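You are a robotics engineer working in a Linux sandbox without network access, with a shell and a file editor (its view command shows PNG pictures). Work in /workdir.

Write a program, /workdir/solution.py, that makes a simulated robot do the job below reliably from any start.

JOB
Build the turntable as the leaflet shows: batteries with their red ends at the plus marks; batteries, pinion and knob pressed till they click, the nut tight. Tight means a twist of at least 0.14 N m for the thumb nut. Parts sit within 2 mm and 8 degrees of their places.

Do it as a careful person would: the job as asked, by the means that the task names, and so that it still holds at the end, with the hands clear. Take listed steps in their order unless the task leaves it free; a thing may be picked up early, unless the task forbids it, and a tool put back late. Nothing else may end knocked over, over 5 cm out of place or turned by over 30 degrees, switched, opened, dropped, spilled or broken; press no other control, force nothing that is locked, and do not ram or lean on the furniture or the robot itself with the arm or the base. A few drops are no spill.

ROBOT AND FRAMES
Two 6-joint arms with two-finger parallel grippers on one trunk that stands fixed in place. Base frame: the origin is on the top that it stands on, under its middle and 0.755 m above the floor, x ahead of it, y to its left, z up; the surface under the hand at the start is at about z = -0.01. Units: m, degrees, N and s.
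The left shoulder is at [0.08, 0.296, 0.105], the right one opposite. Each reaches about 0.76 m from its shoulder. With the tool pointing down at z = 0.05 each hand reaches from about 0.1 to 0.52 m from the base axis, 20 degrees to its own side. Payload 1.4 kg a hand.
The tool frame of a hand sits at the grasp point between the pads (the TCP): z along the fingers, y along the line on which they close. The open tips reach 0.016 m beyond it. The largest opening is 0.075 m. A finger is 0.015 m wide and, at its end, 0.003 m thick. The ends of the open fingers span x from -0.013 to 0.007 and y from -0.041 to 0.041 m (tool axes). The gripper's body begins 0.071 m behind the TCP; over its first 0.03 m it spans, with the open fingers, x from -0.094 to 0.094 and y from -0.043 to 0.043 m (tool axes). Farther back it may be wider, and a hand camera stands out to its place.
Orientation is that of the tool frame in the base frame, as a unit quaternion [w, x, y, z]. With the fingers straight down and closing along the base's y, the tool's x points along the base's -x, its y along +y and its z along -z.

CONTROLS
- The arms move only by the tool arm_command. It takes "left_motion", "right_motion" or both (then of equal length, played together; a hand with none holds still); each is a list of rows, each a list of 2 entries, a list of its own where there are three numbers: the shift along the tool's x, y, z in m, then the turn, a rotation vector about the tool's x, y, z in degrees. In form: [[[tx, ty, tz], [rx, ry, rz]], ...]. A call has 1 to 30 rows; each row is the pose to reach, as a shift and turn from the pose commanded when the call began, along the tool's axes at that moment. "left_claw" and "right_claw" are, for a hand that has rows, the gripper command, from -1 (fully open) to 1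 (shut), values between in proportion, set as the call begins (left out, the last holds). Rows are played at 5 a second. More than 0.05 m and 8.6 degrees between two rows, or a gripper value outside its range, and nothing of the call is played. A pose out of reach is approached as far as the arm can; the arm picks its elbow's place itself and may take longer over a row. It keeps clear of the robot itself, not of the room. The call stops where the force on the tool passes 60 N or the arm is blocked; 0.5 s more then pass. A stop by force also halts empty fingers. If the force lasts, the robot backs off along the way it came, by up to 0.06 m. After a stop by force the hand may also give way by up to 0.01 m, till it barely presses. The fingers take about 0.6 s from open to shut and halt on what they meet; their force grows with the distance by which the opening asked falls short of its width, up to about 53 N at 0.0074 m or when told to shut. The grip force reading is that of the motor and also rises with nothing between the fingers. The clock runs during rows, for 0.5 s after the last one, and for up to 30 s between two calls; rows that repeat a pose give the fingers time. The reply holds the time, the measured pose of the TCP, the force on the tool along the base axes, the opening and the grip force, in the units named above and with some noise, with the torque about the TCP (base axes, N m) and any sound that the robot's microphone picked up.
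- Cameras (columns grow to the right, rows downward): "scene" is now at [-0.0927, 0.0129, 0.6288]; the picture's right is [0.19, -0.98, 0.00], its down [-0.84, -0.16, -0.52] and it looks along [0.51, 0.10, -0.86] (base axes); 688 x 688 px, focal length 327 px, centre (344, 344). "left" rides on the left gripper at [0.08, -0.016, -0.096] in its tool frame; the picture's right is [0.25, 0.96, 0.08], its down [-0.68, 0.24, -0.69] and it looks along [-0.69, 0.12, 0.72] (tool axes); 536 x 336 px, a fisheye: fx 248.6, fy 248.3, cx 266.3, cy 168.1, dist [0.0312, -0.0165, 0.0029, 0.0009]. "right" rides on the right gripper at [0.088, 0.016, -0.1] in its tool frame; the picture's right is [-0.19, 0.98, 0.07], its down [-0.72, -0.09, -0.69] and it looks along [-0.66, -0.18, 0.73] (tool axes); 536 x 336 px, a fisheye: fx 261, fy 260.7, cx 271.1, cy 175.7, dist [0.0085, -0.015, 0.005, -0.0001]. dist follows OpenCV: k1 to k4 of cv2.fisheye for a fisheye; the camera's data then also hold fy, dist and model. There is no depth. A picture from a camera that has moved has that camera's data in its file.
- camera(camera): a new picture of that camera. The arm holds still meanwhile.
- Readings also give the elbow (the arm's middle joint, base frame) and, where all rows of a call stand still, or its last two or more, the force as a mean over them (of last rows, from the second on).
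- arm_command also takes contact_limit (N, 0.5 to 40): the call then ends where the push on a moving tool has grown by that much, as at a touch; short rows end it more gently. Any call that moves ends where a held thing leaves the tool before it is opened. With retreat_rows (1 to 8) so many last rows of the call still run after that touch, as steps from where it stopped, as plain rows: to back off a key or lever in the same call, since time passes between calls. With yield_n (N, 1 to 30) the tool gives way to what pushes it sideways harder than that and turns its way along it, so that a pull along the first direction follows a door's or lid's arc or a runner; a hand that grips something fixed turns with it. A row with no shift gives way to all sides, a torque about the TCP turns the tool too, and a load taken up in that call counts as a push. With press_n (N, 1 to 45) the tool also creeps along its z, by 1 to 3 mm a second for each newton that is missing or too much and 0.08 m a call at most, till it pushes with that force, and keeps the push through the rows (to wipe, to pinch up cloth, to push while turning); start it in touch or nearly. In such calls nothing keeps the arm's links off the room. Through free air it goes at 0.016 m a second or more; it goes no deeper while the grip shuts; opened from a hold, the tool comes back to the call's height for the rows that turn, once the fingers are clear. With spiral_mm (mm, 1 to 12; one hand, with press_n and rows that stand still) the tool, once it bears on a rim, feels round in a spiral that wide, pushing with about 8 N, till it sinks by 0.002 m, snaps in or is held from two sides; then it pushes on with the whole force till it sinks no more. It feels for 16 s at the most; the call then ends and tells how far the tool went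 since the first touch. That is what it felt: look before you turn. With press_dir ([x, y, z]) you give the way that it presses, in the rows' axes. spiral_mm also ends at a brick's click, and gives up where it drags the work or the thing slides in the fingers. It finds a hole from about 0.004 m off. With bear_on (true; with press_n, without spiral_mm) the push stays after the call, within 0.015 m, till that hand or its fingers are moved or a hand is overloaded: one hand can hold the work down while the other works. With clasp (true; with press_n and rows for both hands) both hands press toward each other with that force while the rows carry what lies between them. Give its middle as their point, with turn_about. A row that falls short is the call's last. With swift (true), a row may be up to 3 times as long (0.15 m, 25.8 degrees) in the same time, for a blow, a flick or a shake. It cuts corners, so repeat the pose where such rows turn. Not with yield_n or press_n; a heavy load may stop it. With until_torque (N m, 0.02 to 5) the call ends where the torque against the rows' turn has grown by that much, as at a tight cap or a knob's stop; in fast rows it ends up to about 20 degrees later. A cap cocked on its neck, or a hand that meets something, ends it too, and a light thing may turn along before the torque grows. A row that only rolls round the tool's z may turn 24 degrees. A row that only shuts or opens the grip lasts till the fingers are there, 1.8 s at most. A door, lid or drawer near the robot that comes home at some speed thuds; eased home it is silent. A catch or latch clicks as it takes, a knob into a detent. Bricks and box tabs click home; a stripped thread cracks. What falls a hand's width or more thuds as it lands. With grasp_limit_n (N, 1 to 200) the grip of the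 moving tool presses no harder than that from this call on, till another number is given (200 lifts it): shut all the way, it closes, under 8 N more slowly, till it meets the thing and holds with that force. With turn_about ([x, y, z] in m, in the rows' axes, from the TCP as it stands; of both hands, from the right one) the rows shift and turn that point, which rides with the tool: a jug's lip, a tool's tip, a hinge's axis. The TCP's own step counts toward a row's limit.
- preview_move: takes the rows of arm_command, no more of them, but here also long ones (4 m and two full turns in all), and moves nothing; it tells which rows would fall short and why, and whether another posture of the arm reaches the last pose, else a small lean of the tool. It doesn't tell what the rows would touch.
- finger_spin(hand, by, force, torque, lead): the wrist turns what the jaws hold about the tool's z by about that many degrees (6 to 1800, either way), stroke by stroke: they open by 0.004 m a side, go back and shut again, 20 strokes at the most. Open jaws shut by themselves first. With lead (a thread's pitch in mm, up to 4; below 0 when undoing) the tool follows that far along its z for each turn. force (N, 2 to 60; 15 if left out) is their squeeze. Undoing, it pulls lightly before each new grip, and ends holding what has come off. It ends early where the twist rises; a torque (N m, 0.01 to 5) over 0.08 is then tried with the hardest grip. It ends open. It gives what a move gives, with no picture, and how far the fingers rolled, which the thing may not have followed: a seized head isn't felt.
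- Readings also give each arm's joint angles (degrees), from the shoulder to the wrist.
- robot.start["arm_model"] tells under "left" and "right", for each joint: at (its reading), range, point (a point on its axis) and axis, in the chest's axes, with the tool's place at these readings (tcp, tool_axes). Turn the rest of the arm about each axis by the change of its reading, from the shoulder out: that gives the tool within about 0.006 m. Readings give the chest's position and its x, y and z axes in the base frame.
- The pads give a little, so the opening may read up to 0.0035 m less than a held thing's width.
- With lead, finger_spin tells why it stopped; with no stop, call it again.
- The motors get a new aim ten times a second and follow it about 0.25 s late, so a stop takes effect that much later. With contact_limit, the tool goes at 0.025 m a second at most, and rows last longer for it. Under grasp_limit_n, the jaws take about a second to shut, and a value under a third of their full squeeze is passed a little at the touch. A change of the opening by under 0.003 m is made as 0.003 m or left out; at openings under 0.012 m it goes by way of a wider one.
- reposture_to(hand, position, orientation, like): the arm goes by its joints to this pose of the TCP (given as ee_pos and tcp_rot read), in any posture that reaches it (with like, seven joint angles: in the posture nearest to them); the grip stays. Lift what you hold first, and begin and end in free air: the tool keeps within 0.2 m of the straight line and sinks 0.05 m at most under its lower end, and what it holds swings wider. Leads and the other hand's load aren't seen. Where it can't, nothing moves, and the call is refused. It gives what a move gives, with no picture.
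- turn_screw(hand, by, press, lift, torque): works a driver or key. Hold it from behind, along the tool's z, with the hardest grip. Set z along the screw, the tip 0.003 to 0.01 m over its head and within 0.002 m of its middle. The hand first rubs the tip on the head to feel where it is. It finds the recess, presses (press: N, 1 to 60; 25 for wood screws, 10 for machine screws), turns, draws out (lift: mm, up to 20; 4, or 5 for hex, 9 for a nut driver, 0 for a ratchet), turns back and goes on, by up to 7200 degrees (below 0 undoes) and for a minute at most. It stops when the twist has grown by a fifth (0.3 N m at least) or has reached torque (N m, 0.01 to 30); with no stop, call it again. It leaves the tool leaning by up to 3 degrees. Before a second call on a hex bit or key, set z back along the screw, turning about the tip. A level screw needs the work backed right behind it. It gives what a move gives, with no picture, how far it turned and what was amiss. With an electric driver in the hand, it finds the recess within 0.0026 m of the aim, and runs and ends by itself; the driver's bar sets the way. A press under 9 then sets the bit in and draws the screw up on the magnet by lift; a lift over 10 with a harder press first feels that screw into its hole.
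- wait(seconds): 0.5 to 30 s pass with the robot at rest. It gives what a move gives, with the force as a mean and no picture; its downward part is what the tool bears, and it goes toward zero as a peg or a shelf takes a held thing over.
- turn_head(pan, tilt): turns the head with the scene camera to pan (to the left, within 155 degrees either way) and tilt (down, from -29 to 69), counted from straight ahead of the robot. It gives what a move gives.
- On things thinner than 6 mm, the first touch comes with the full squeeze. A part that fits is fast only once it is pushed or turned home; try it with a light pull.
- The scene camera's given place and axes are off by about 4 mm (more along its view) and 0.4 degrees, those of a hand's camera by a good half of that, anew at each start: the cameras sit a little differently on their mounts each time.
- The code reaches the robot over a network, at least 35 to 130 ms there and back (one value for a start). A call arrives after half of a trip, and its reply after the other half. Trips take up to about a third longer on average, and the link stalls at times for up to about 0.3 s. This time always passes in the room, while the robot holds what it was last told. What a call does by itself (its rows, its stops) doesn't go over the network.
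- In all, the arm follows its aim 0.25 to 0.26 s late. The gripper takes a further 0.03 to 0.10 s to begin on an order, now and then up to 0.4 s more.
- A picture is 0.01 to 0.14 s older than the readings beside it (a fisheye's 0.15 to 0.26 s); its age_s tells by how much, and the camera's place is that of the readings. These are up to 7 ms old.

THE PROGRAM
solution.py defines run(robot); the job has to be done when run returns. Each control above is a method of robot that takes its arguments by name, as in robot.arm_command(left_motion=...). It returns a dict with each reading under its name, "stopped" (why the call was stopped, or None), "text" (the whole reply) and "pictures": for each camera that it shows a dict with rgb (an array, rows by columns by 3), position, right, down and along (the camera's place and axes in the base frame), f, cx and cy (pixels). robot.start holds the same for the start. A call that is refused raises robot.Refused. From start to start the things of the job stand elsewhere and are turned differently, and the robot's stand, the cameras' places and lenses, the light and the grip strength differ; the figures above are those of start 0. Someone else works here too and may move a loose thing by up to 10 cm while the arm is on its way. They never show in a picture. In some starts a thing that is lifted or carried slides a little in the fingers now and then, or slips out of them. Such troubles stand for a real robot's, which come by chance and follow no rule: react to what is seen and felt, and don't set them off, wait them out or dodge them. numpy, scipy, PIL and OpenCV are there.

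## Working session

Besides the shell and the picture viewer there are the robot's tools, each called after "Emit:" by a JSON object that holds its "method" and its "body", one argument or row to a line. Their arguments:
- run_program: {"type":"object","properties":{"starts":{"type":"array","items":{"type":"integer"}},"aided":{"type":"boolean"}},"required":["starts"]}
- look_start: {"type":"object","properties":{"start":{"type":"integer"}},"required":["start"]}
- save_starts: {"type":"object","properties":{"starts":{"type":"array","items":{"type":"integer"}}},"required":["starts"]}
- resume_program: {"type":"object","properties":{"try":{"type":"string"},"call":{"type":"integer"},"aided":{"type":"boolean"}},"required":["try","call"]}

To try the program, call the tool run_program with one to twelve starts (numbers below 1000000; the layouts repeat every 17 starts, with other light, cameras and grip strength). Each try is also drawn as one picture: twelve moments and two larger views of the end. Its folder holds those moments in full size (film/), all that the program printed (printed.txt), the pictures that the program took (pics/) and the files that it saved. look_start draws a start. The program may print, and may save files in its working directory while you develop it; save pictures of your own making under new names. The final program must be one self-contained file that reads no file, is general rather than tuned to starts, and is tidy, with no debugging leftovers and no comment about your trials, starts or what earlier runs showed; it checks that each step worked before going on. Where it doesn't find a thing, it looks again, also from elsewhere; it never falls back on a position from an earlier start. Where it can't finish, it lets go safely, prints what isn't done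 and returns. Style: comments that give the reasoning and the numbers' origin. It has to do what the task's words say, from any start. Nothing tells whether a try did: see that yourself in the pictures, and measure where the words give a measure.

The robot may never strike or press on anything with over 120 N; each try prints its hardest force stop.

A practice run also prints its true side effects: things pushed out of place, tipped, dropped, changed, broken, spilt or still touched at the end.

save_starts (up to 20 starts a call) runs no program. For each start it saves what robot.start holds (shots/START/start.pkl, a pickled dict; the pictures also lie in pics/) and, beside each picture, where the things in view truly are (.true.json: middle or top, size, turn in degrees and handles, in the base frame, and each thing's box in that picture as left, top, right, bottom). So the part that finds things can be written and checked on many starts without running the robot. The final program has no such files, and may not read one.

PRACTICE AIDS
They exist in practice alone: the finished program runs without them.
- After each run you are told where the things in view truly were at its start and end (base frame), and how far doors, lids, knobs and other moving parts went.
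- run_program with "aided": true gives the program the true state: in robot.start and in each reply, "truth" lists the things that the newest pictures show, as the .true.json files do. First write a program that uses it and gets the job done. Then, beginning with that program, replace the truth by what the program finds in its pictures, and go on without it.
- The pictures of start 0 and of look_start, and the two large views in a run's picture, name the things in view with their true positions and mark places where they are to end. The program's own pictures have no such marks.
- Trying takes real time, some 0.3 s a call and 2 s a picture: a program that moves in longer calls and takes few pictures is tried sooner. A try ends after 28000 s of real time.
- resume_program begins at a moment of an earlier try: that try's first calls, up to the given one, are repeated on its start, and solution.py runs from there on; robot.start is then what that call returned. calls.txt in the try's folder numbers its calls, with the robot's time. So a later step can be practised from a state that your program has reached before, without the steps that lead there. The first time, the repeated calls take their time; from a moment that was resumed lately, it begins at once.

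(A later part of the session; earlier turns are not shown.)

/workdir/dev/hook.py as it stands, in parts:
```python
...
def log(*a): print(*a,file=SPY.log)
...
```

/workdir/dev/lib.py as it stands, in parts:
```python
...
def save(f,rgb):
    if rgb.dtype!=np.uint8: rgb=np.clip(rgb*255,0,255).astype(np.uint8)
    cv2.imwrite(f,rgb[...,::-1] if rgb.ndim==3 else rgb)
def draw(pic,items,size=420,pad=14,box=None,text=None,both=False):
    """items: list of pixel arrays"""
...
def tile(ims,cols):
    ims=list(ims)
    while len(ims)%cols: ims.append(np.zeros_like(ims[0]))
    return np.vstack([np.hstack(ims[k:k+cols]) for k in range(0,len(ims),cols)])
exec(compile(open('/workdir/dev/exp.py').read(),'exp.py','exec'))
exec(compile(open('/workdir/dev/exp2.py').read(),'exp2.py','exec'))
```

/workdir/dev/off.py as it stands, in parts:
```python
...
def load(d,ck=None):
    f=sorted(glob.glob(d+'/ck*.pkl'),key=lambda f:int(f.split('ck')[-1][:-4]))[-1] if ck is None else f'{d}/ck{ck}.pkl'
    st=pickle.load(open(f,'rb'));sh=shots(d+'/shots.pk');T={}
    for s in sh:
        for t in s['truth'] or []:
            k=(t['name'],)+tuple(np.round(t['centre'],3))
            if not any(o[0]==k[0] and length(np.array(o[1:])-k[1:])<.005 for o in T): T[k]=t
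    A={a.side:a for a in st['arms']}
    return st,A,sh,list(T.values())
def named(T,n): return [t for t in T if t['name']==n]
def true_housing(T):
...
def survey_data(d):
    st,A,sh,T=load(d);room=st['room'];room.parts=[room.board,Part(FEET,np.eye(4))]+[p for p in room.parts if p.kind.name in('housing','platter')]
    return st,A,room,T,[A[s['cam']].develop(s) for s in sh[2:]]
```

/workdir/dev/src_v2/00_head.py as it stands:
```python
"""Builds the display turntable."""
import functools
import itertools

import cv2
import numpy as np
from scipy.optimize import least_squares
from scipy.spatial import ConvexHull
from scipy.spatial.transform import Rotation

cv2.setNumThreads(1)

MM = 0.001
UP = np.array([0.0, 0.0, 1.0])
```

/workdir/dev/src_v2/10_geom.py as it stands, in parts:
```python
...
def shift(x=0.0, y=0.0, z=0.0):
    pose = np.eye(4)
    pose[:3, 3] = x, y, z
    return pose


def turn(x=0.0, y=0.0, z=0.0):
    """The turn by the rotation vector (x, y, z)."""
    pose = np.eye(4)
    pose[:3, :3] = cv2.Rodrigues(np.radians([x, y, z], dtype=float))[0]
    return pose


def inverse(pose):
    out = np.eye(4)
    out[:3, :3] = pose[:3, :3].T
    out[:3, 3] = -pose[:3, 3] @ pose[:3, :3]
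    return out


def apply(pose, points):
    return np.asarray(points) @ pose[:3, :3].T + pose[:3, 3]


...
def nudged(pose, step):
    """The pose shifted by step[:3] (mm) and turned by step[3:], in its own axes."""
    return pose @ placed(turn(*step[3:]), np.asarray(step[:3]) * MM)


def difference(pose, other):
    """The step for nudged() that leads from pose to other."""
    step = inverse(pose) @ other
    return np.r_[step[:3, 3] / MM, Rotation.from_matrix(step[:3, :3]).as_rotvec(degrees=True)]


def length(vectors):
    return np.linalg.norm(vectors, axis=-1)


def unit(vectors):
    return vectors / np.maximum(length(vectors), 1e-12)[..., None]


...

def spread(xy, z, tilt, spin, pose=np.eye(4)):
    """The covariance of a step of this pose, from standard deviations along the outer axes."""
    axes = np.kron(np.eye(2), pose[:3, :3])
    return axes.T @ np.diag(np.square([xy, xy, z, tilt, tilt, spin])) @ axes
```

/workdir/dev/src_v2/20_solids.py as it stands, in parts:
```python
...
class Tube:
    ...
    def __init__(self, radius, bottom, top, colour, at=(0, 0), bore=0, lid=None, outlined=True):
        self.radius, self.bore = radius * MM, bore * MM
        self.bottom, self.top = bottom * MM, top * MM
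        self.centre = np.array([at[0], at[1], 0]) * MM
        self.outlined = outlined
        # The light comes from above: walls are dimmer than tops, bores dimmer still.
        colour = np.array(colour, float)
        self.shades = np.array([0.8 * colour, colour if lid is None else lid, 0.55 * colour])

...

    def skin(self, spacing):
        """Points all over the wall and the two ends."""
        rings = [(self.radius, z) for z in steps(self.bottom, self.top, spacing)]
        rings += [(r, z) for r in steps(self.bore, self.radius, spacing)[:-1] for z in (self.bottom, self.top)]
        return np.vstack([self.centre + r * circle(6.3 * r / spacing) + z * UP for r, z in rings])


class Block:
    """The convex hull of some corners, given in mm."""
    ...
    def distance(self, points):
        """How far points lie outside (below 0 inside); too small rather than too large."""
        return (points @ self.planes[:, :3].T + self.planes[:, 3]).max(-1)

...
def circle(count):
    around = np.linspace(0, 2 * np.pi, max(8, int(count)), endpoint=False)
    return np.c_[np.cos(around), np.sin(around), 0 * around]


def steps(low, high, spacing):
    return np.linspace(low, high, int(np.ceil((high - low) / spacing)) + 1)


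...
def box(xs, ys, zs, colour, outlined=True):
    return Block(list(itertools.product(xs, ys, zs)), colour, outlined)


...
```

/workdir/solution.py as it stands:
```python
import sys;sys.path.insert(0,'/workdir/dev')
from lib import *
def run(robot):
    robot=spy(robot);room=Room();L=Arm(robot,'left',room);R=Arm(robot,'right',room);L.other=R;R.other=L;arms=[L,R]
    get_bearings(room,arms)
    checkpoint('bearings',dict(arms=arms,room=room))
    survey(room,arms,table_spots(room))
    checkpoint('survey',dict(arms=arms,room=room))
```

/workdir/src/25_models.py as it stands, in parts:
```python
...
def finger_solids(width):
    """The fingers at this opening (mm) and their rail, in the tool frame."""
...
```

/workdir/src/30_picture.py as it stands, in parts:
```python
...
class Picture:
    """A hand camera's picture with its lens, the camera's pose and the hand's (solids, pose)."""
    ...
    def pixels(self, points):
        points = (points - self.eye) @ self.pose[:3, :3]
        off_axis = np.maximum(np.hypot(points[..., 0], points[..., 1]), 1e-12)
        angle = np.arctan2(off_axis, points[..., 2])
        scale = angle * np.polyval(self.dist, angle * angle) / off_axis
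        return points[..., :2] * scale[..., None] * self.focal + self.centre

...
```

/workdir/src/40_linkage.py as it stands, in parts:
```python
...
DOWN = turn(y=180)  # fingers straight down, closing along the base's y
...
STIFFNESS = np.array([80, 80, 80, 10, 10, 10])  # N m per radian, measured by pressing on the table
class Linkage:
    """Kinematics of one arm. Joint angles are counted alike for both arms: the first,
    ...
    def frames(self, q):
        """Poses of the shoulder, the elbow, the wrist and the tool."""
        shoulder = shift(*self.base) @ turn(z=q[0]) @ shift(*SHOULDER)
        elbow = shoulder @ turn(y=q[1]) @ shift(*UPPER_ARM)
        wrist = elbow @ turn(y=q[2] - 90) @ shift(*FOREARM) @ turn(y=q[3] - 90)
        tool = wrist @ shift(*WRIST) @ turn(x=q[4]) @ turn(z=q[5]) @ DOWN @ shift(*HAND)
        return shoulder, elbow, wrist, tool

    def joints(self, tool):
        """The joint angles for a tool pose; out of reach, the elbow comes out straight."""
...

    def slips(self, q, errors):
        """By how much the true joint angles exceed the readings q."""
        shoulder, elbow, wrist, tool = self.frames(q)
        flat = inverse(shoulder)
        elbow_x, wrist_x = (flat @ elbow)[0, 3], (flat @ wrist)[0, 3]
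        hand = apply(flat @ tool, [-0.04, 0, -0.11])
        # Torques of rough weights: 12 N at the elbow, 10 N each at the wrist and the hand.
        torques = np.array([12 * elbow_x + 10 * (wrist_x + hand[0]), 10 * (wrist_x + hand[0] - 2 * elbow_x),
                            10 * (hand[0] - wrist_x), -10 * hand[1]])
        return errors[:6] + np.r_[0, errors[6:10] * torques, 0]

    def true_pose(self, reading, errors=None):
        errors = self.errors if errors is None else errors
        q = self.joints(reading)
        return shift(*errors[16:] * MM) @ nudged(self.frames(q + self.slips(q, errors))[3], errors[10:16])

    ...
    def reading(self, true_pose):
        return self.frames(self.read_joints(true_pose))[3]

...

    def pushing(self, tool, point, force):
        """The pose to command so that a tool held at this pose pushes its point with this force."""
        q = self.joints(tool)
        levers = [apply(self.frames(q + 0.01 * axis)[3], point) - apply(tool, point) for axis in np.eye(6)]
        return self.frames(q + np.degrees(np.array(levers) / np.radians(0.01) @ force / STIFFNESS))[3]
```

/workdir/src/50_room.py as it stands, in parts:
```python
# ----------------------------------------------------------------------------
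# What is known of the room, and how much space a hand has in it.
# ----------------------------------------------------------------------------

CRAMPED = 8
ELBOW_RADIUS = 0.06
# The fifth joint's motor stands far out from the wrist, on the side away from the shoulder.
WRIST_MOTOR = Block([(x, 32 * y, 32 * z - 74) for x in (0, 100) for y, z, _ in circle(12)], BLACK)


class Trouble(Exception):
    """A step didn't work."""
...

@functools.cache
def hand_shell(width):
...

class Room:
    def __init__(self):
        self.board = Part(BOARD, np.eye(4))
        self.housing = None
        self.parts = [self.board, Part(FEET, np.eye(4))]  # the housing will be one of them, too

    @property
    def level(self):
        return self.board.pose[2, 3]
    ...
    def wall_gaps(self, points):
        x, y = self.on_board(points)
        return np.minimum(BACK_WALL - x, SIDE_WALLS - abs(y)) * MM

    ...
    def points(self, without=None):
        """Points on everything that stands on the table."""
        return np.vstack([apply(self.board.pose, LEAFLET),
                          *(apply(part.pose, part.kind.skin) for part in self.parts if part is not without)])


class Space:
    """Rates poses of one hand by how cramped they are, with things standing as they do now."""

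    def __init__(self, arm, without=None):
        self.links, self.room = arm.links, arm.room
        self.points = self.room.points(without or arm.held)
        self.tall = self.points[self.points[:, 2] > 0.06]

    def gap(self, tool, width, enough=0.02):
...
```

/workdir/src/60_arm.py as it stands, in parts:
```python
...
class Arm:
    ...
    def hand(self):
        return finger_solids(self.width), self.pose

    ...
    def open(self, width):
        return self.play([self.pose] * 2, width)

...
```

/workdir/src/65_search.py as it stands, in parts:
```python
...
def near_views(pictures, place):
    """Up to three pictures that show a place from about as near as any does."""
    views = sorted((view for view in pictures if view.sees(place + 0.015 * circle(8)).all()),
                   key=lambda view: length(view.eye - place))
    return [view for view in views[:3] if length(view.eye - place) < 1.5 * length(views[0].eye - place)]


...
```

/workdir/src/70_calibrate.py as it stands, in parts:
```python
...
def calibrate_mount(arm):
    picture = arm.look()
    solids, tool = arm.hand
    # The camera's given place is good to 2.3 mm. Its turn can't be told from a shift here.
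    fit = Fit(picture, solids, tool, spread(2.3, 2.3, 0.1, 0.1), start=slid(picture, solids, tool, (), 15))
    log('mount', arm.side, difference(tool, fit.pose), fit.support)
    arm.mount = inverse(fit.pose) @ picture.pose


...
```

```bash
cd /workdir && cp -r src dev/src_v3 && python - <<'F'
import re
s=open('src/50_room.py').read()
i=s.index('class Space:')
s=s[:i]
s=s.replace('''CRAMPED = 8
ELBOW_RADIUS = 0.06
# The fifth joint's motor stands far out from the wrist, on the side away from the shoulder.
WRIST_MOTOR = Block([(x, 32 * y, 32 * z - 74) for x in (0, 100) for y, z, _ in circle(12)], BLACK)


''','')
s=s.replace('# What is known of the room, and how much space a hand has in it.','# What is known of the room.')
j=s.index('@functools.cache');k=s.index('class Room:')
s=s[:j]+s[k:]
open('src/50_room.py','w').write(s.rstrip()+'\n')
F
cat > src/55_space.py <<'F'


# ----------------------------------------------------------------------------
# How much space an arm has, and free ways for it.
# ----------------------------------------------------------------------------

CRAMPED = 8  # from about this cost on, an arm is likely to touch something
ARM_RADIUS, ELBOW_RADIUS = 0.05, 0.06
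MAST = np.linspace(0 * UP, 0.5 * UP, 15)
# The fifth joint's motor stands far out from the wrist, on the side away from the shoulder.
WRIST_MOTOR = Block([(x, 32 * y, 32 * z - 74) for x in (0, 100) for y, z, _ in circle(12)], BLACK)
# The gaps, as in Space.gaps, that a moving arm should keep: it trails and sags by up to a centimetre.
ROOMY = np.array([2, 0.02, 0.025, 0.018])


@functools.cache
def hand_shell(width):
    """The hand's blocks at this opening, each with the gap (m) that it should keep."""
    rail, *fingers = finger_solids(width)
    camera = Block([(x, y, z) for y in (-42, 42) for x, z in
                    ((97, -83), (113, -100), (85, -130), (-10, -130), (-10, -105))], BLACK)
    wrist = box((-80, -8), (-36, 36), (-230, -100), BLACK)
    # The farther from the fingertips, the less exactly the hand is steered.
    return [*zip(fingers, np.array([0, 1, 3] * 2) * MM), (rail, 4 * MM), (camera, 4 * MM), (wrist, 8 * MM)]


def short(value, enough):
    """0 while the value is enough; 1 when it is down to nothing."""
    return np.maximum(0.0, 1 - value / np.asarray(enough)) ** 2


def cheapest(options, more_cost, limit=np.inf):
    """The total cost and the best of some (cost, option), where more_cost(option) is slow to reckon."""
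    best = np.inf, None
    for cost, option in sorted(options, key=lambda entry: entry[0]):
        if cost >= min(best[0], limit):
            break
        cost += more_cost(option)
        if cost < min(best[0], limit):
            best = cost, option
    return best


class Space:
    """Rates poses of one hand, with things standing as they do now and the other arm at rest."""

    def __init__(self, arm, without=None):
        self.links, self.room = arm.links, arm.room
        self.points = self.room.points(without or arm.held)
        self.tall = self.points[self.points[:, 2] > 0.06]
        self.tree = KDTree(self.points)
        self.trunk = np.vstack([MAST, *arm.other.links.bones(arm.other.rest)])

    def hand_gap(self, tool, width):
        """The hand's least gap to things and the table, beyond what its blocks should keep."""
        shell = hand_shell(round(width))
        gaps = [apply(tool, block.corners)[:, 2].min() - self.room.level - keep for block, keep in shell if keep]
        # Only what lies within 0.04 m of the hand's bounding box is of interest.
        local = apply(inverse(tool), self.points[(self.points - tool[:3, 3]) @ tool[:3, 2] < 0.055])
        local = local[(abs(local[:, 0]) < 0.15) & (abs(local[:, 1]) < 0.1)]
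        return min(gaps + [block.least_distance(local, 0.04 + keep) - keep for block, keep in shell])

    def load_gap(self, kind, pose):
        """The least gap between a carried part and things, walls or the table."""
        skin = apply(pose, kind.skin[::1 + len(kind.skin) // 600])
        return min(self.tree.query(skin, distance_upper_bound=0.04)[0].min(), self.room.wall_gaps(skin).min(),
                   skin[:, 2].min() - self.room.level)

    def arm_gaps(self, tool, width):
        """The gaps to the robot's own trunk, and from the arm's high parts to the room."""
        _, elbow, wrist, _ = self.links.frames(self.links.joints(tool))
        blocks = [(WRIST_MOTOR, wrist), *((block, tool) for block, _ in hand_shell(round(width)))]
        trunk = np.vstack([self.trunk, *self.links.bones(tool)[:2]])
        outermost = np.vstack([elbow[:3, 3] + ELBOW_RADIUS * circle(16),
                               *(apply(pose, block.corners) for block, pose in blocks)])
        return (min(block.distance(apply(inverse(pose), trunk)).min() for block, pose in blocks) - ARM_RADIUS,
                min(WRIST_MOTOR.least_distance(apply(inverse(wrist), self.tall), 0.1),
                    self.room.wall_gaps(outermost).min()))

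    def gaps(self, tool, width):
        """Degrees left to a joint limit, the two gaps of the arm and that of the hand."""
        return np.array([self.links.slack(tool), *self.arm_gaps(tool, width), self.hand_gap(tool, width)])

    def cost(self, tool, width, enough=0.005):
        """0 for a roomy pose, and more the more the gaps fall short."""
        slack = self.links.slack(tool)
        if slack < 0:
            return np.inf
        cost = short(slack, 6) + short(self.arm_gaps(tool, width), (0.02, 0.012 + enough)) @ (CRAMPED, 2 * CRAMPED)
        return cost if cost > 4 * CRAMPED else cost + 4 * short(self.hand_gap(tool, width), enough)


def waypoints(links, ends):
    """Poses by which a hand may get round things: above and beside its two ends, and half way
    out from the shoulder, where there is room to turn the wrist."""
    poses = []
    for end in ends:
        inward = unit((links.base - end[:3, 3]) * [1, 1, 0])
        poses += [shift(*(inward * reach + rise * UP)) @ end
                  for reach in (0, 0.06, -0.06) for rise in (0.025, 0.05, 0.08, 0.12)]
        for other, (reach, height) in itertools.product(ends, ((0.2, 0.15), (0.26, 0.15), (0.26, 0.09))):
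            poses.append(links.upright(links.joints(end)[0], reach, height, links.joints(other)[5]))
    return poses


def free_way(arm, target, share):
    """The rows of the shortest way to the target that keeps this share of the roomy gaps, or None."""
    space, links, ends = Space(arm), arm.links, [arm.pose, target]

    def gaps(pose):
        found = space.gaps(pose, arm.width)
        if arm.held:
            found[3] = min(found[3], space.load_gap(arm.held.kind, pose @ arm.grip))
        return found / ROOMY

    at_ends = [gaps(end) for end in ends]

    def is_free(pose):
        # Near a cramped end it is enough that the gaps grow, to the full over 100 mm.
        needed = [there + share * length(difference(end, pose)) / 100 - 0.15 for end, there in zip(ends, at_ends)]
        return (gaps(pose) >= np.minimum(share, np.minimum(*needed))).all()

    def stretch(a, b):
        # The arm's big joints move the hand much farther than those of the wrist.
        return length((links.joints(a) - links.joints(b)) * [1, 1, 1, 0.5, 0.5, 0.3])

    # A* search, in which a leg is only checked when it is about to be used.
    nodes, ways = ends + waypoints(links, ends), {0: []}
    queue, last, spent = [], 0, 0
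    while last != 1:
        for i in set(range(len(nodes))) - set(ways):
            further = spent + stretch(nodes[last], nodes[i]) + 3
            heapq.heappush(queue, (further + stretch(nodes[i], target), further, last, i))
        while last in ways:
            if not queue:
                return None
            _, spent, before, i = heapq.heappop(queue)
            if i not in ways and all(map(is_free, links.sweep(nodes[before], nodes[i], 0.4)[::-1])):
                last = i
        # The repeated row keeps the arm from cutting the corner.
        ways[last] = ways[before] + links.sweep(nodes[before], nodes[last]) + [nodes[last]]
    return ways[1]
F
python - <<'F'
s=open('/workdir/src/00_head.py').read()
s=s.replace('import functools\n','import functools\nimport heapq\n').replace('import ConvexHull','import ConvexHull, KDTree')
open('/workdir/src/00_head.py','w').write(s)
s=open('/workdir/src/20_solids.py').read()
s=s.replace('''    def skin(self, spacing):
        """Points all over the bounding box."""
        ticks = [steps(low, high, spacing) for low, high in zip(self.corners.min(0), self.corners.max(0))]
''','''    def least_distance(self, points, cap):
        """The distance of the nearest of many points, if that is under the cap."""
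        near = ((points > self.low - cap) & (points < self.high + cap)).all(1)
        return self.distance(points[near]).min(initial=cap)

    def skin(self, spacing):
        """Points all over the bounding box."""
        ticks = [steps(low, high, spacing) for low, high in zip(self.low, self.high)]
''').replace('''        self.outlined = outlined
        hull =''','''        self.low, self.high = self.corners.min(0), self.corners.max(0)
        self.outlined = outlined
        hull =''')
open('/workdir/src/20_solids.py','w').write(s)
s=open('/workdir/src/40_linkage.py').read()
s=s.replace('''    def slips(self''','''    def bones(self, tool):
        """Points along the arm's column, its upper arm, its forearm and its hand."""
        corners = [self.base * [1, 1, 0], *(frame[:3, 3] for frame in self.frames(self.joints(tool)))]
        return [np.linspace(a, b, 9) for a, b in zip(corners, corners[1:])]

    def upright(self, swivel, reach, height, yaw=0.0):
        """A pose with the fingers straight down, in polar coordinates round the arm's column."""
        return shift(*self.base[:2], height) @ turn(z=swivel) @ shift(reach) @ turn(z=yaw) @ DOWN

    def sweep(self, start, end, pace=1.0):
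        """Poses along a straight line in joint space; at full pace 35 mm or 8 degrees apart."""
        first, last = self.joints(start), self.joints(end)
        quarters = [self.frames(q)[3] for q in np.linspace(first, last, 5)]
        moves = np.array([difference(a, b) for a, b in zip(quarters, quarters[1:])])
        count = int(4 / pace * max(length(moves[:, :3]).max() / 35, length(moves[:, 3:]).max() / 8)) + 1
        return [self.frames(q)[3] for q in np.linspace(first, last, count + 1)[1:]]

    def slips(self''')
open('/workdir/src/40_linkage.py','w').write(s)
F
grep -n "PRESS\|heard" runs/02[4-8]_start15/log.txt | cut -c1-330 | head -20; grep -h "left the\|stopped" runs/*/log.txt | cut -c1-300 | sort | uniq | head -5; grep -h "would meet" runs/030*/log.txt | cut -c1-420 | head -3
```

```text
runs/025_start15/log.txt:83:PRESS 5 False
runs/025_start15/log.txt:91:PRESS 10 False
runs/025_start15/log.txt:99:PRESS 18 False
runs/025_start15/log.txt:107:PRESS 28 False
runs/025_start15/log.txt:114:  #579 t712.0 l 16 [ 0. -0. -0.]  -> [202.9 120.8  64.1] F [3.1, -1.7, 0.2] w 18.8 53.5  heard: snap
runs/025_start15/log.txt:115:PRESS 40 True
  #112 t139.8 l 17 [ 0.  -1.2  4.5]  -> [236.5 213.2  37.4] F [0.9, 0.7, 4.1] w 13.2 53.9 stopped in row 10 (left hand): the force on the tool passed its limit at 63 N (the readings are from after the stop); the commanded pose is now the measured one left hand out of reach, approached as far as the 
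  #25 t41.7 l 15 [-129.8 -144.6  177. ] {'claw': 1.0} -> [358.8 160.1  99.3] F [1.2, -0.4, 0.2] w 0.0 41.9 stopped in row 15 (left hand): the arm was blocked (forearm on something outside); the commanded pose is now the measured one the left forearm leant on something, up to 43 N | hardest press of 
  #44 t63.2 l 5 [-70.   19.   16.9]  -> [341.8 172.1  65. ] F [1.1, -1.2, 1.6] w 0.0 41.2 stopped in row 5 (left hand): the arm was blocked (forearm on something outside); the commanded pose is now the measured one the left forearm leant on something, up to 61 N | hardest press of base, trunk or arm
  #440 t533.2 r 9 [-65.7  -6.9  64. ]  -> [ 406.6 -314.5  136.2] F [-0.5, -0.4, 0.5] w 75.0 0.0 stopped in row 9 (right hand): the arm was blocked (forearm on something outside); the commanded pose is now the measured one the right forearm leant on something, up to 61 N | hardest press of base, trun
  #45 t65.2 l 6 [-96.8   5.8  20.9]  -> [338.8 174.4  65.4] F [8.5, -4.0, -0.1] w 0.0 41.7 stopped in row 6 (left hand): the arm was blocked (forearm on something outside); the commanded pose is now the measured one the left forearm leant on something, up to 62 N | hardest press of base, trunk or ar
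  #72 t121.4 r 15 [ 26.1 189.8 -11.1]  -> [142.9 196.7 103.3] F [1.1, -3.4, -0.7] w 74.9 0.1  right hand out of reach, approached as far as the arm can: row 9 (row 9: the arm would meet the other arm; short by 0.008 m and 3.0 degrees)
```

```bash
cd /workdir && ls runs/028_start15 | head -30 | tr '\n' ' '; echo; grep -v "camera\|sight\|^held\|^grip" runs/028_start15/log.txt | cut -c1-210 | (head -14; echo ...; tail -32); echo; grep -v "camera\|sight" runs/025_start15/log.txt | sed -n '40,75p' | cut -c1-200
```

```text
calls.txt ck722.pkl film film.png log.txt pics printed.txt shots.pk solution.py 
  #656 t779.8 l 2 [-0.   0.1 -3. ]  -> [282.3 219.3 105.4] F [1.0, -0.9, 1.7] w 26.6 53.2  
PECK range -108 132
  #657 t783.3 l 14 [-1.6 -2.7 -0. ]  -> [282.1 216.2 105.6] F [3.0, -0.7, 2.4] w 26.6 52.0  
TRUTH thumb nut [0.281, 0.22, 0.091] -92.0 0 [0.084, 0.099] in housing [ 0.  0. 88.] ([0.281, 0.22, 0.046], -87.0)
PECK first [ 3.  -0.7  2.4] [-0.01, 0.05, 0.04] 26.599999999999998 46.12582697993854 [279.47 218.21 104.23]
  #659 t784.6 l 2 [-0. -0.  0.] {'claw': -0.07} -> [281.7 216.6 105. ] F [-0.7, -1.1, 0.8] w 39.5 0.0  
  #660 t791.2 l 30 [ 0.4 -2.  -0.2]  -> [281.5 218.8 104. ] F [4.1, 0.8, 1.4] w 39.5 0.1  
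  #661 t792.2 l 2 [ 1.6  1.2 -1.5]  -> [279.7 217.1 105.5] F [0.1, 0.2, -0.1] w 39.5 0.0  
  #662 t793.2 l 2 [ 0.4 -1.  -0. ]  -> [279.8 217.1 105.5] F [1.4, 0.1, -0.2] w 39.5 0.1  
  #663 t795.6 l 4 [-0.  0.  0.] {'grasp_limit_n': 15, 'claw': 1.0} -> [281.2 217.5 105.1] F [0.2, -0.3, 0.5] w 26.9 12.4  
  #664 t802.2 l 30 [ 0.2 -0.9  0.8] {'until_torque': 0.12} -> [283.  217.2 104.3] F [0.8, 0.4, 1.2] w 26.9 12.5  
TRUTH thumb nut [0.281, 0.22, 0.091] 31.0 0 [0.083, 0.098] in housing [ 0.  0. 88.] ([0.281, 0.22, 0.046], -87.0)
PECK 0 [0.8 0.4 1.2] [-0.11, -0.11, 0.08] 26.9 46.328075843176975 [280.32 218.8  103.03]
  #666 t803.5 l 2 [-0. -0.  0.] {'claw': -0.07} -> [282.4 216.2 104. ] F [1.0, -1.5, -0.2] w 39.8 0.1  
...
 0.  0. 83.] ([0.281, 0.22, 0.046], -87.0)
PECK 8 [-0.4  0.   0. ] [-0.02, -0.02, -0.05] 27.2 146.35151139807846 [279.73 218.98  99.33]
  #725 t956.9 l 3 [ 0. -0. -0.] {'grasp_limit_n': 200, 'claw': 1.0} -> [281.1 219.  100.1] F [-0.1, 0.7, -0.1] w 26.6 51.4  
  #726 t958.3 l 3 [-0.  0.  0.]  -> [281.2 219.  100.1] F [-0.8, -0.3, 0.0] w 26.6 52.7  
TRUTH thumb nut [0.281, 0.22, 0.086] 13.0 0 [0.078, 0.093] in housing [ 0.  0. 83.] ([0.281, 0.22, 0.046], -87.0)
PECK tight [-0.8 -0.3  0. ] [-0.16, 0.07, 0.05] 26.599999999999998 146.2899994709327 [279.67 218.89  99.31]
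  #728 t959.7 l 3 [-0.  0.  0.]  -> [281.  218.8 100.2] F [-0.5, -0.1, -0.2] w 26.6 52.1  
TRUTH thumb nut [0.281, 0.22, 0.086] 13.0 0 [0.078, 0.093] in housing [ 0.  0. 83.] ([0.281, 0.22, 0.046], -87.0)
PECK tight [-0.5 -0.1 -0.2] [-0.12, 0.07, 0.17] 26.599999999999998 146.1092063050387 [279.53 218.51  99.49]
  #730 t961.0 l 3 [-0.  0.  0.]  -> [281.  218.7 100.2] F [-1.1, 0.7, 0.1] w 26.6 52.7  
TRUTH thumb nut [0.281, 0.22, 0.086] 13.0 0 [0.078, 0.093] in housing [ 0.  0. 83.] ([0.281, 0.22, 0.046], -87.0)
PECK tight [-1.1  0.7  0.1] [-0.11, 0.09, 0.22] 26.599999999999998 146.04563106151406 [279.48 218.52  99.48]
  #732 t962.3 l 3 [-0.  0.  0.]  -> [281.  218.7 100.2] F [-0.1, -0.5, 1.1] w 26.6 52.4  
TRUTH thumb nut [0.281, 0.22, 0.086] 13.0 0 [0.078, 0.093] in housing [ 0.  0. 83.] ([0.281, 0.22, 0.046], -87.0)
PECK tight [-0.1 -0.5  1.1] [-0.05, 0.06, 0.25] 26.599999999999998 145.9755832214024 [279.54 218.41  99.48]
  #734 t963.6 l 3 [-0.  0.  0.]  -> [281.  218.8 100.2] F [0.9, -0.3, 0.1] w 26.6 52.1  
TRUTH thumb nut [0.281, 0.22, 0.086] 13.0 0 [0.078, 0.093] in housing [ 0.  0. 83.] ([0.281, 0.22, 0.046], -87.0)
PECK tight [ 0.9 -0.3  0.1] [-0.09, 0.07, 0.34] 26.599999999999998 145.9229798386503 [279.5  218.69  99.5 ]
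  #736 t964.9 l 3 [-0.  0.  0.]  -> [281.  218.8 100.2] F [0.2, -0.1, -1.2] w 26.6 52.3  
TRUTH thumb nut [0.281, 0.22, 0.086] 13.0 0 [0.078, 0.093] in housing [ 0.  0. 83.] ([0.281, 0.22, 0.046], -87.0)
PECK tight [ 0.2 -0.1 -1.2] [-0.11, -0.08, 0.49] 26.599999999999998 145.79523488133904 [279.57 218.44  99.38]
  #738 t966.2 l 3 [-0.  0.  0.]  -> [281.  218.8 100.2] F [0.2, 0.2, -0.4] w 26.6 52.3  
TRUTH thumb nut [0.281, 0.22, 0.086] 13.0 0 [0.078, 0.093] in housing [ 0.  0. 83.] ([0.281, 0.22, 0.046], -87.0)
PECK tight [ 0.2  0.2 -0.4] [-0.03, -0.19, 0.53] 26.599999999999998 145.69625185433583 [279.5  218.4   99.38]
  #740 t967.5 l 3 [-0.  0.  0.]  -> [281.  218.6 100.2] F [0.1, 0.1, 0.4] w 26.6 52.3  
TRUTH thumb nut [0.281, 0.22, 0.086] 13.0 0 [0.078, 0.093] in housing [ 0.  0. 83.] ([0.281, 0.22, 0.046], -87.0)
PECK tight [0.1 0.1 0.4] [-0.02, -0.17, 0.5] 26.599999999999998 145.54595005391667 [279.51 218.3   99.38]

PECK    1 [0. 0.] [ 5.5  -2.36] raw [2.03 1.51 7.08] [6.69 6.59] 10.5 [0.207, 0.125, 0.063] 1
  #565 t690.9 l 10 [ 2.8 -2.3 -2.4]  -> [203.7 120.9  67.8] F [-0.8, 0.2, -0.1] w 18.8 53.5  
grip [-1.49  1.   15.68] [ 0.01  0.   -1.  ]
PECK IN 2 [0. 0.] [ 2.06 -1.58 -5.66] [ 1.02 -0.86 -5.2 ] [-5.66] -0.1 [0.203, 0.126, 0.057] 1
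CHECKPOINT in knob 566
  #567 t692.3 l 2 [ 0.6 -0.2  3. ]  -> [203.6 121.   65.3] F [0.7, 0.0, 4.6] w 18.8 53.8  
SINK [ 0.8  -1.17  1.31] 0.5149478035127331 [0.7 0.  4.6]
  #568 t693.3 l 2 [ 0.7 -0.   3. ]  -> [203.1 120.8  65.2] F [1.8, -2.4, 3.9] w 18.8 53.9  
SINK [ 0.4  -1.44  1.23] 3.432974399741049 [ 1.8 -2.4  3.9]
  #569 t694.3 l 2 [-0.   0.  -3.4]  -> [203.2 121.2  65.3] F [-0.3, 0.6, 2.4] w 18.8 53.7  
grip [-1.48  0.96 15.67] [ 0.01  0.   -1.  ]
SEAT [ 0.63 -0.58  1.69] [-0.49  0.68 39.69]
TRUTH speed knob [0.203, 0.126, 0.055] 43.0 1 [0.046, 0.063] in housing [-83.81 -89.74  52.  ] ([0.282, 0.22, 0.046], -87.0)
  #571 t697.3 l 10 [ 0. -0. -0.]  -> [203.2 121.3  65.2] F [1.4, -1.4, 2.3] w 18.8 54.1  
PRESS 5 False
grip [-1.46  0.97 15.66] [ 0.01  0.   -1.  ]
SEAT [ 0.64 -0.7   1.73] [-0.55  0.75 39.6 ]
TRUTH speed knob [0.203, 0.127, 0.055] 43.0 1 [0.046, 0.063] in housing [-83.76 -88.74  52.  ] ([0.282, 0.22, 0.046], -87.0)
  #573 t700.5 l 11 [ 0. -0. -0.]  -> [202.9 120.9  65.2] F [2.2, -0.2, 5.0] w 18.8 54.5  
PRESS 10 False
grip [-1.46  0.97 15.65] [ 0.01 -0.   -1.  ]
SEAT [ 0.72 -0.7   1.48] [-0.67  0.79 39.57]
TRUTH speed knob [0.203, 0.127, 0.055] 43.0 1 [0.046, 0.063] in housing [-83.76 -88.74  52.  ] ([0.282, 0.22, 0.046], -87.0)
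  #575 t704.0 l 13 [ 0. -0. -0.]  -> [202.8 121.   65.2] F [1.0, -0.8, 4.2] w 18.8 54.5  
PRESS 18 False
grip [-1.44  0.95 15.64] [ 0.01 -0.   -1.  ]
SEAT [ 0.66 -0.45  1.8 ] [-0.76  0.58 39.69]
TRUTH speed knob [0.203, 0.127, 0.055] 44.0 1 [0.046, 0.063] in housing [-83.76 -88.74  52.  ] ([0.282, 0.22, 0.046], -87.0)
  #577 t707.9 l 14 [ 0. -0. -0.]  -> [203.1 121.5  65.5] F [1.2, 0.5, 1.5] w 18.8 54.0  
PRESS 28 False
grip [-1.43  0.97 15.62] [ 0.01 -0.   -1.  ]
SEAT [0.54 0.11 2.34] [-0.75  0.59 39.55]
TRUTH speed knob [0.203, 0.127, 0.055] 43.0 1 [0.046, 0.063] in housing [-83.76 -88.74  52.  ] ([0.282, 0.22, 0.046], -87.0)
  #579 t712.0 l 16 [ 0. -0. -0.]  -> [202.9 120.8  64.1] F [3.1, -1.7, 0.2] w 18.8 53.5  heard: snap
PRESS 40 True
grip [-1.5   0.95 15.61] [ 0.01 -0.   -1.  ]
```

```bash
cd /workdir && cat runs/028_start15/solution.py; grep -h "passed its limit" runs/*/log.txt | cut -c1-600; grep -h "torque grew" runs/028*/log.txt | cut -c1-400;  grep -h "PECK" runs/025_start15/log.txt runs/026_start15/log.txt | cut -c1-200; grep -h "SEAT" runs/01[0-9]_start15/log.txt | head -12
```

```text
import sys;sys.path.insert(0,'/workdir/dev')
from lib import *
def run(robot):
    robot,st=resume(robot,'026_start15/ck655.pkl');L,R=st['arms'];room=st['room'];N=L.held
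    P=[p for p in room.parts if p.kind is PLATTER][0]
    L.play([shift(z=.003)@L.pose]*2);L.held=None
    c=P.pose[:3,3].copy();base=placed(L.pose,np.r_[c[:2],L.pose[2,3]]);sp=Space(L,N)
    A=[a for a in range(-180,181,8) if sp.cost(about(c,turn(z=a))@base,40)<3];log('PECK range',A[0],A[-1])
    def rep(tag):
        L.look();truth_of(N);log('PECK',tag,L.force,L.reply['left_moment'],L.width,heading(L.pose[:3,0]),L.pose[:3,3]*1e3)
    def spin(start,by,**kw):
        L.play([about(c,turn(z=a))@shift(z=min(a,0)/360e3)@start for a in steps(0,abs(by),8)[1:]*np.sign(by)],**kw)
    spin(L.pose,A[0]);rep('first');turned=-A[0]
    for i in range(14):
        L.open(40);spin(L.pose,A[-1]-A[0]);L.settle(shift(z=-turned/360e3)@about(c,turn(z=A[-1]))@base,1,3)
        L.play([L.pose]*4,0,grasp_limit_n=15)
        if i>=8: checkpoint('gripped',st)
        try: spin(L.pose,A[0]-A[-1],until_torque=.12)
        except Trouble as e: log('PECK stop',e);rep(i);break
        turned+=A[-1]-A[0];rep(i)
    L.play([L.pose]*3,0,grasp_limit_n=200)
    for i in range(8): L.play([about(c,turn(z=-.7))@L.pose]*3);rep('tight')
  #112 t139.8 l 17 [ 0.  -1.2  4.5]  -> [236.5 213.2  37.4] F [0.9, 0.7, 4.1] w 13.2 53.9 stopped in row 10 (left hand): the force on the tool passed its limit at 63 N (the readings are from after the stop); the commanded pose is now the measured one left hand out of reach, approached as far as the arm can: row 9 (row 9: the arm would meet the robot's body; short by 0.003 m and 1.0 degrees) | stops so far: 1, the hardest at 63 N | stopped in row 10 (left hand): the force on the tool passed its limit at 63 N (the readings are from after the stop); the commanded pose is now the measured one
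  #723 t955.6 l 30 [ 0.1 -2.   0.7] {'until_torque': 0.12} -> [281.2 219.1 100.2] F [-0.4, 0.0, 0.0] w 27.2 11.0 stopped in row 19 (left hand): the torque grew by the amount asked; the commanded pose is now the measured one stopped in row 19 (left hand): the torque grew by the amount asked; the commanded pose is now the measured one
PECK stop stopped in row 19 (left hand): the torque grew by the amount asked; the commanded pose is now the measured one
PECK hover [1.3  0.55 3.35]
PECK    0 [0. 0.] [-2.18  2.11] raw [-0.71  0.47 -3.01] [-1.72 -4.91] 1.4 [0.203, 0.126, 0.056] 1
PECK    1 [0. 0.] [ 5.5  -2.36] raw [2.03 1.51 7.08] [6.69 6.59] 10.5 [0.207, 0.125, 0.063] 1
PECK IN 2 [0. 0.] [ 2.06 -1.58 -5.66] [ 1.02 -0.86 -5.2 ] [-5.66] -0.1 [0.203, 0.126, 0.057] 1
PECK [ 0.76 -3.07 17.87]
PECK [ 0.69 -0.23  7.92]
PECK [-0.28  0.12  1.05]
PECK t: 782.6 | left_ee_pos: [0.2837, 0.2182, 0.1061] | left_tcp_rot: [0.007, -0.439, 0.898, -0.005] | left_wrist_force: [0.8, -1.1, -0.2] | left_mean force: [0.14, -0.13, 0.23] | left_moment: [0.0, 0
PECK [ 4.69  1.83 -3.81]
PECK [-0.45 -5.19 16.41] 0.8723404255319149
PECK [0.3  0.13 8.19] 0.8658008658008658
PECK [ 0.03  0.29 -0.38] 0.868995633187773
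PECK [ 0.07  0.3  -0.37] 0.8794642857142857
PECK [ 1.35 -0.27  9.47] 0.8808510638297873
PECK [-0.86  0.66 -0.35] 0.8506787330316742
PECK [-0.88  0.69 -0.33] 0.8577981651376146
PECK [ 0.59 -0.05  7.38] 0.8793103448275862
PECK [-1.03  0.46 -0.35] 0.8525345622119815
PECK [-1.02  0.47 -0.35] 0.8577981651376146
PECK [-0.14 -0.66  7.66] 0.8888888888888888
PECK [-0.75  0.06 -0.38] 0.8341013824884793
PECK [-0.78  0.02 -0.38] 0.8418604651162791
PECK [ 1.06 -0.44  7.81] 0.8755364806866953
PECK [ 2.31  0.36 -5.18] 0.8699551569506726
PECK [-0.06 -1.18 -5.81] 0.9272727272727272
PECK [ 0.11 -1.09 -5.8 ] 0.9220183486238532
SEAT [ 0.57 -0.06  7.88] [-0.07 -0.19  0.14]
SEAT [ 0.41 -0.8   0.9 ] [ 0.13 -0.53  0.24]
SEAT [ 0.36 -0.92 -0.19] [ 0.22 -0.6   0.15]
SEAT [ 0.35 -0.83 -0.03] [ 0.16 -0.32  0.2 ]
SEAT [ 0.42 -0.94 -0.29] [ 0.14 -0.62  0.09]
SEAT [ 0.62 -0.83 -0.3 ] [ 0.17 -0.36  0.24]
SEAT [ 2.24 -1.14 11.26] [ 0.21 -1.21  6.5 ]
SEAT [ 5.2  -3.64  5.87] [ 0.3  -1.58  7.88]
SEAT [ 5.43 -3.76  4.19] [ 0.36 -1.44  8.34]
SEAT [ 5.56 -3.76  4.41] [ 0.4  -1.27  8.68]
SEAT [ 8.85 -1.32  6.82] [ 0.56 -0.74 10.03]
SEAT [ 8.76 -1.27  6.46] [ 1.33 -0.16 10.04]
```

```bash
cd /workdir && cat > src/60_arm.py <<'F'


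# ----------------------------------------------------------------------------
# One arm with its camera.
# ----------------------------------------------------------------------------

OPEN = 75  # mm


def read_pose(reply, side):
    pose = shift(*reply[side + "_ee_pos"])
    pose[:3, :3] = Rotation.from_quat(np.roll(reply[side + "_tcp_rot"], -1)).as_matrix()
    return pose


def camera_pose(data):
    pose = shift(*data["position"])
    pose[:3, :3] = Rotation.from_matrix(np.c_[data["right"], data["down"], data["along"]]).as_matrix()
    return pose


class Arm:
    def __init__(self, robot, side, room):
        self.robot, self.side, self.room = robot, side, room
        self.links = Linkage(side)
        self.rest = self.lookout(40 if side == "left" else 0)
        self.other = None
        self.gains = np.ones(3)
        # The part in the fingers, its pose in the tool frame as last seen, and as it was gripped.
        self.held = self.grip = self.first_grip = None
        self.note(robot.start)
        self.aim = self.reading  # the commanded pose, but for an unknown constant
        self.data = robot.start["pictures"].get(side) or robot.camera(camera=side)["pictures"][side]
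        self.given_mount = self.mount = inverse(self.reading) @ camera_pose(self.data)

    def note(self, reply):
        self.reading = read_pose(reply, self.side)
        self.width = reply[self.side + "_gripper_width"] / MM
        self.force, self.moment = (np.array(reply[self.side + name]) for name in ("_wrist_force", "_moment"))
        if self.held:
            self.held.pose = self.pose @ self.grip
        return reply

    @property
    def pose(self):
        """Where the tool truly is, as well as that is known."""
        return self.links.true_pose(self.reading)

    def look(self):
        self.data = self.robot.camera(camera=self.side)["pictures"][self.side]
        self.reading = camera_pose(self.data) @ inverse(self.given_mount)
        return self.develop(self.data, self.width)

    def develop(self, data, width):
        """A picture from the camera's data, with the calibration as it is now."""
        tool = self.links.true_pose(camera_pose(data) @ inverse(self.given_mount))
        return Picture(data, tool @ self.mount, self.gains, (finger_solids(width), tool))

    def send(self, moves, width=None, **options):
        """One arm_command, with rows given as steps for nudged()."""
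        moves = np.round(moves, 2)
        options[self.side + "_motion"] = [[(move[:3] * MM).tolist(), move[3:].tolist()] for move in moves]
        if width is not None:
            options[self.side + "_claw"] = float(np.clip(1 - 2 * width / OPEN, -1, 1))
        try:
            reply = self.note(self.robot.arm_command(**options))
        except self.robot.Refused as refusal:
            raise Trouble(f"a move was refused: {refusal}") from None
        self.aim = nudged(self.aim, moves[-1])
        if reply["stopped"] or "out of reach" in reply["text"]:
            self.aim = self.reading
            if "torque grew" not in reply["text"]:
                raise Trouble(reply["stopped"] or "a pose was out of reach")
        return reply

    def play(self, poses, width=None, **options):
        """One move through these poses. Rows count from the last command, not from where the
        soft joints have come to rest, so rows taken from the reading also cancel the sag."""
        return self.send([difference(self.reading, self.links.reading(pose)) for pose in poses], width, **options)

    def follow(self, poses, **options):
        for first in range(0, len(poses), 30):
            self.play(poses[first:first + 30], **options)

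    def slide(self, target, step=0.02, **options):
        """A straight move in rows of at most this length and 6 degrees."""
        start = self.pose
        move = difference(start, target)
        count = int(max(length(move[:3]) * MM / step, length(move[3:]) / 6)) + 1
        self.follow([nudged(start, move * k / count) for k in range(1, count + 1)] + [target], **options)

    def settle(self, target, within, tries=3):
        """Repeats a move till friction leaves the tool this near (mm) to its target."""
        for _ in range(tries):
            if length(difference(self.pose, target) * [1, 1, 0.6, 0.5, 0.5, 0.3]) > within:
                self.slide(target)

    def set_fingers(self, width, rows=2, **options):
        self.send(np.zeros((rows, 6)), width, **options)

    # The force reading is mostly friction. How far the command has run ahead of the
    # tool tells a touch much better: one millimetre is about one newton.

    @property
    def lead(self):
        """The command as seen from the tool."""
        return inverse(self.reading) @ self.aim

    def lag(self, free_lead):
        """How far (mm) the tool has been held up since it had this lead."""
        return ((self.reading @ free_lead)[2, 3] - self.aim[2, 3]) / MM

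    def command(self, aim):
        """Moves the command itself, 10 mm a row at most."""
        move = difference(self.aim, aim)
        return self.send([*np.linspace(0, move, 2 + int(length(move) / 8))[1:], move])

    def sink(self, depth, most_lag, sideways=lambda: np.zeros(2)):
        """Goes down by this depth (mm) or till the tool is held up, and takes the push off again.
        Each step also goes sideways() mm. Returns whether the tool has met something."""
        free_lead, lowest = self.lead, self.pose[2, 3] - depth * MM
        while self.lag(free_lead) < most_lag and self.pose[2, 3] > lowest:
            self.play([shift(*sideways() * MM, -3 * MM) @ self.pose] * 2)
            if self.lag(free_lead) < 0.7:
                free_lead = self.lead
        lag = self.lag(free_lead)
        if lag >= most_lag:
            self.play([shift(z=lag * MM) @ self.pose] * 2)
        return lag >= most_lag

    def press(self, point, most):
        """Pushes a point of the tool frame down ever harder, till it clicks. Returns whether it did."""
        start, tool, clicked = self.aim, self.reading, False
        for force in np.arange(5, most + 1, 5):
            reply = self.command(self.links.pushing(start, tool, point, -force * UP))
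            clicked = "snap" in reply["text"] or "click" in reply["text"]
            # The robot halts at 60 N.
            if clicked or length(self.force) > 52:
                break
        # What has clicked sits about 2 mm deeper, and mustn't be pulled out again.
        self.command(shift(z=-2 * MM * clicked) @ start)
        return clicked

    def lookout(self, swivel, yaw=0):
        """A high pose near the arm's own foot, where it meets nothing even in an unknown room."""
        return self.links.upright(swivel, 0.2, 0.15, yaw)

    def park(self):
        if length(difference(self.pose, self.rest)) > 25:
            self.fly(self.rest)

    def travel(self, target, width=None):
        self.other.park()
        self.fly(target, width)

    def fly(self, target, width=None):
        """A move through the air that keeps clear of things."""
        for share in (1, 0.5, 0.2):
            way = free_way(self, target, max(self.width, width or 0), share)
            log('way', share, len(way or []))
            if way:
                return self.follow(way, width=width)
        raise Trouble("there is no free way for the hand")
F
python - <<'F'
s=open('/workdir/src/40_linkage.py').read()
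i=s.index('    def pushing')
s=s[:i]+'''    def pushing(self, aim, tool, point, force):
        """The command, instead of this aim, at which a blocked tool pushes its point with this force."""
        q = self.joints(tool)
        levers = [apply(self.frames(q + 0.01 * axis)[3], point) - apply(tool, point) for axis in np.eye(6)]
        return self.frames(self.joints(aim) + np.degrees(np.array(levers) / np.radians(0.01) @ force / STIFFNESS))[3]
'''
open('/workdir/src/40_linkage.py','w').write(s)
s=open('/workdir/src/55_space.py').read()
s=s.replace('def free_way(arm, target, share):','def free_way(arm, target, width, share):').replace('space.gaps(pose, arm.width)','space.gaps(pose, width)')
open('/workdir/src/55_space.py','w').write(s)
s=open('/workdir/src/10_geom.py').read()
i=s.index('\n\n\n\ndef spread')
s=s[:i]+'''


def wobble(deviations, pose):
    """The covariance of a step of this pose, if the outer frame takes steps with these standard deviations."""
    moves = np.array([100 * difference(pose, nudged(np.eye(4), step / 100) @ pose) for step in np.diag(deviations)])
    return moves.T @ moves


def spread(xy, z, tilt, spin, pose=np.eye(4), centre=(0, 0, 0)):
    """The same for steps along the outer axes, with the turns made about a point of the pose."""
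    return wobble([xy, xy, z, tilt, tilt, spin], shift(*-apply(pose, centre)) @ pose)
'''
open('/workdir/src/10_geom.py','w').write(s)
s=open('/workdir/dev/lib.py').read()
s=s[:s.index("exec(compile(open('/workdir/dev/exp.py')")]
open('/workdir/dev/lib.py','w').write(s)
s=open('/workdir/dev/off.py').read()
s=s.replace("develop(s)","develop(s,s['read'][s['cam']+'_gripper_width']*1e3)").replace("    A={a.side:a for a in st['arms']}\n","    A={a.side:a for a in st['arms']}\n    for a in st['arms']: a.rest=a.lookout(40 if a.side=='left' else 0)\n")
open('/workdir/dev/off.py','w').write(s)
s=open('/workdir/src/70_calibrate.py').read()
s=s.replace('solids, tool = arm.hand','solids, tool = picture.hand')
open('/workdir/src/70_calibrate.py','w').write(s)
F
cat > /tmp/t1.py <<'F'
import sys;sys.path.insert(0,'/workdir/dev')
from off import *
st,A,room,T,P=survey_data('runs/030_start18')
t=named(T,'motor')[0];print(t)
c=np.array(t['centre'])
ims=[]
for d in (18,12,15,20,23,26,34,47):
    st,A,room,T,P=survey_data(f'runs/030_start{d}')
    for n in ('motor','speed knob','thumb nut','pinion'):
        c=np.array(named(T,n)[0]['centre']);v=near_views(P,c)[0];p=v.pixels(c)
        ims.append(draw(v,[],180,box=[p-22,p+22],text=f'{d}'))
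save('/tmp/m.png',tile(ims,8))
F
python /tmp/t1.py
```

```text
{'name': 'motor', 'centre': [0.222, -0.169, 0.017], 'size': [0.024, 0.024, 0.032], 'yaw': -23.0, 'tilt': 0, 'foot_top_z': [0.001, 0.033]}
```

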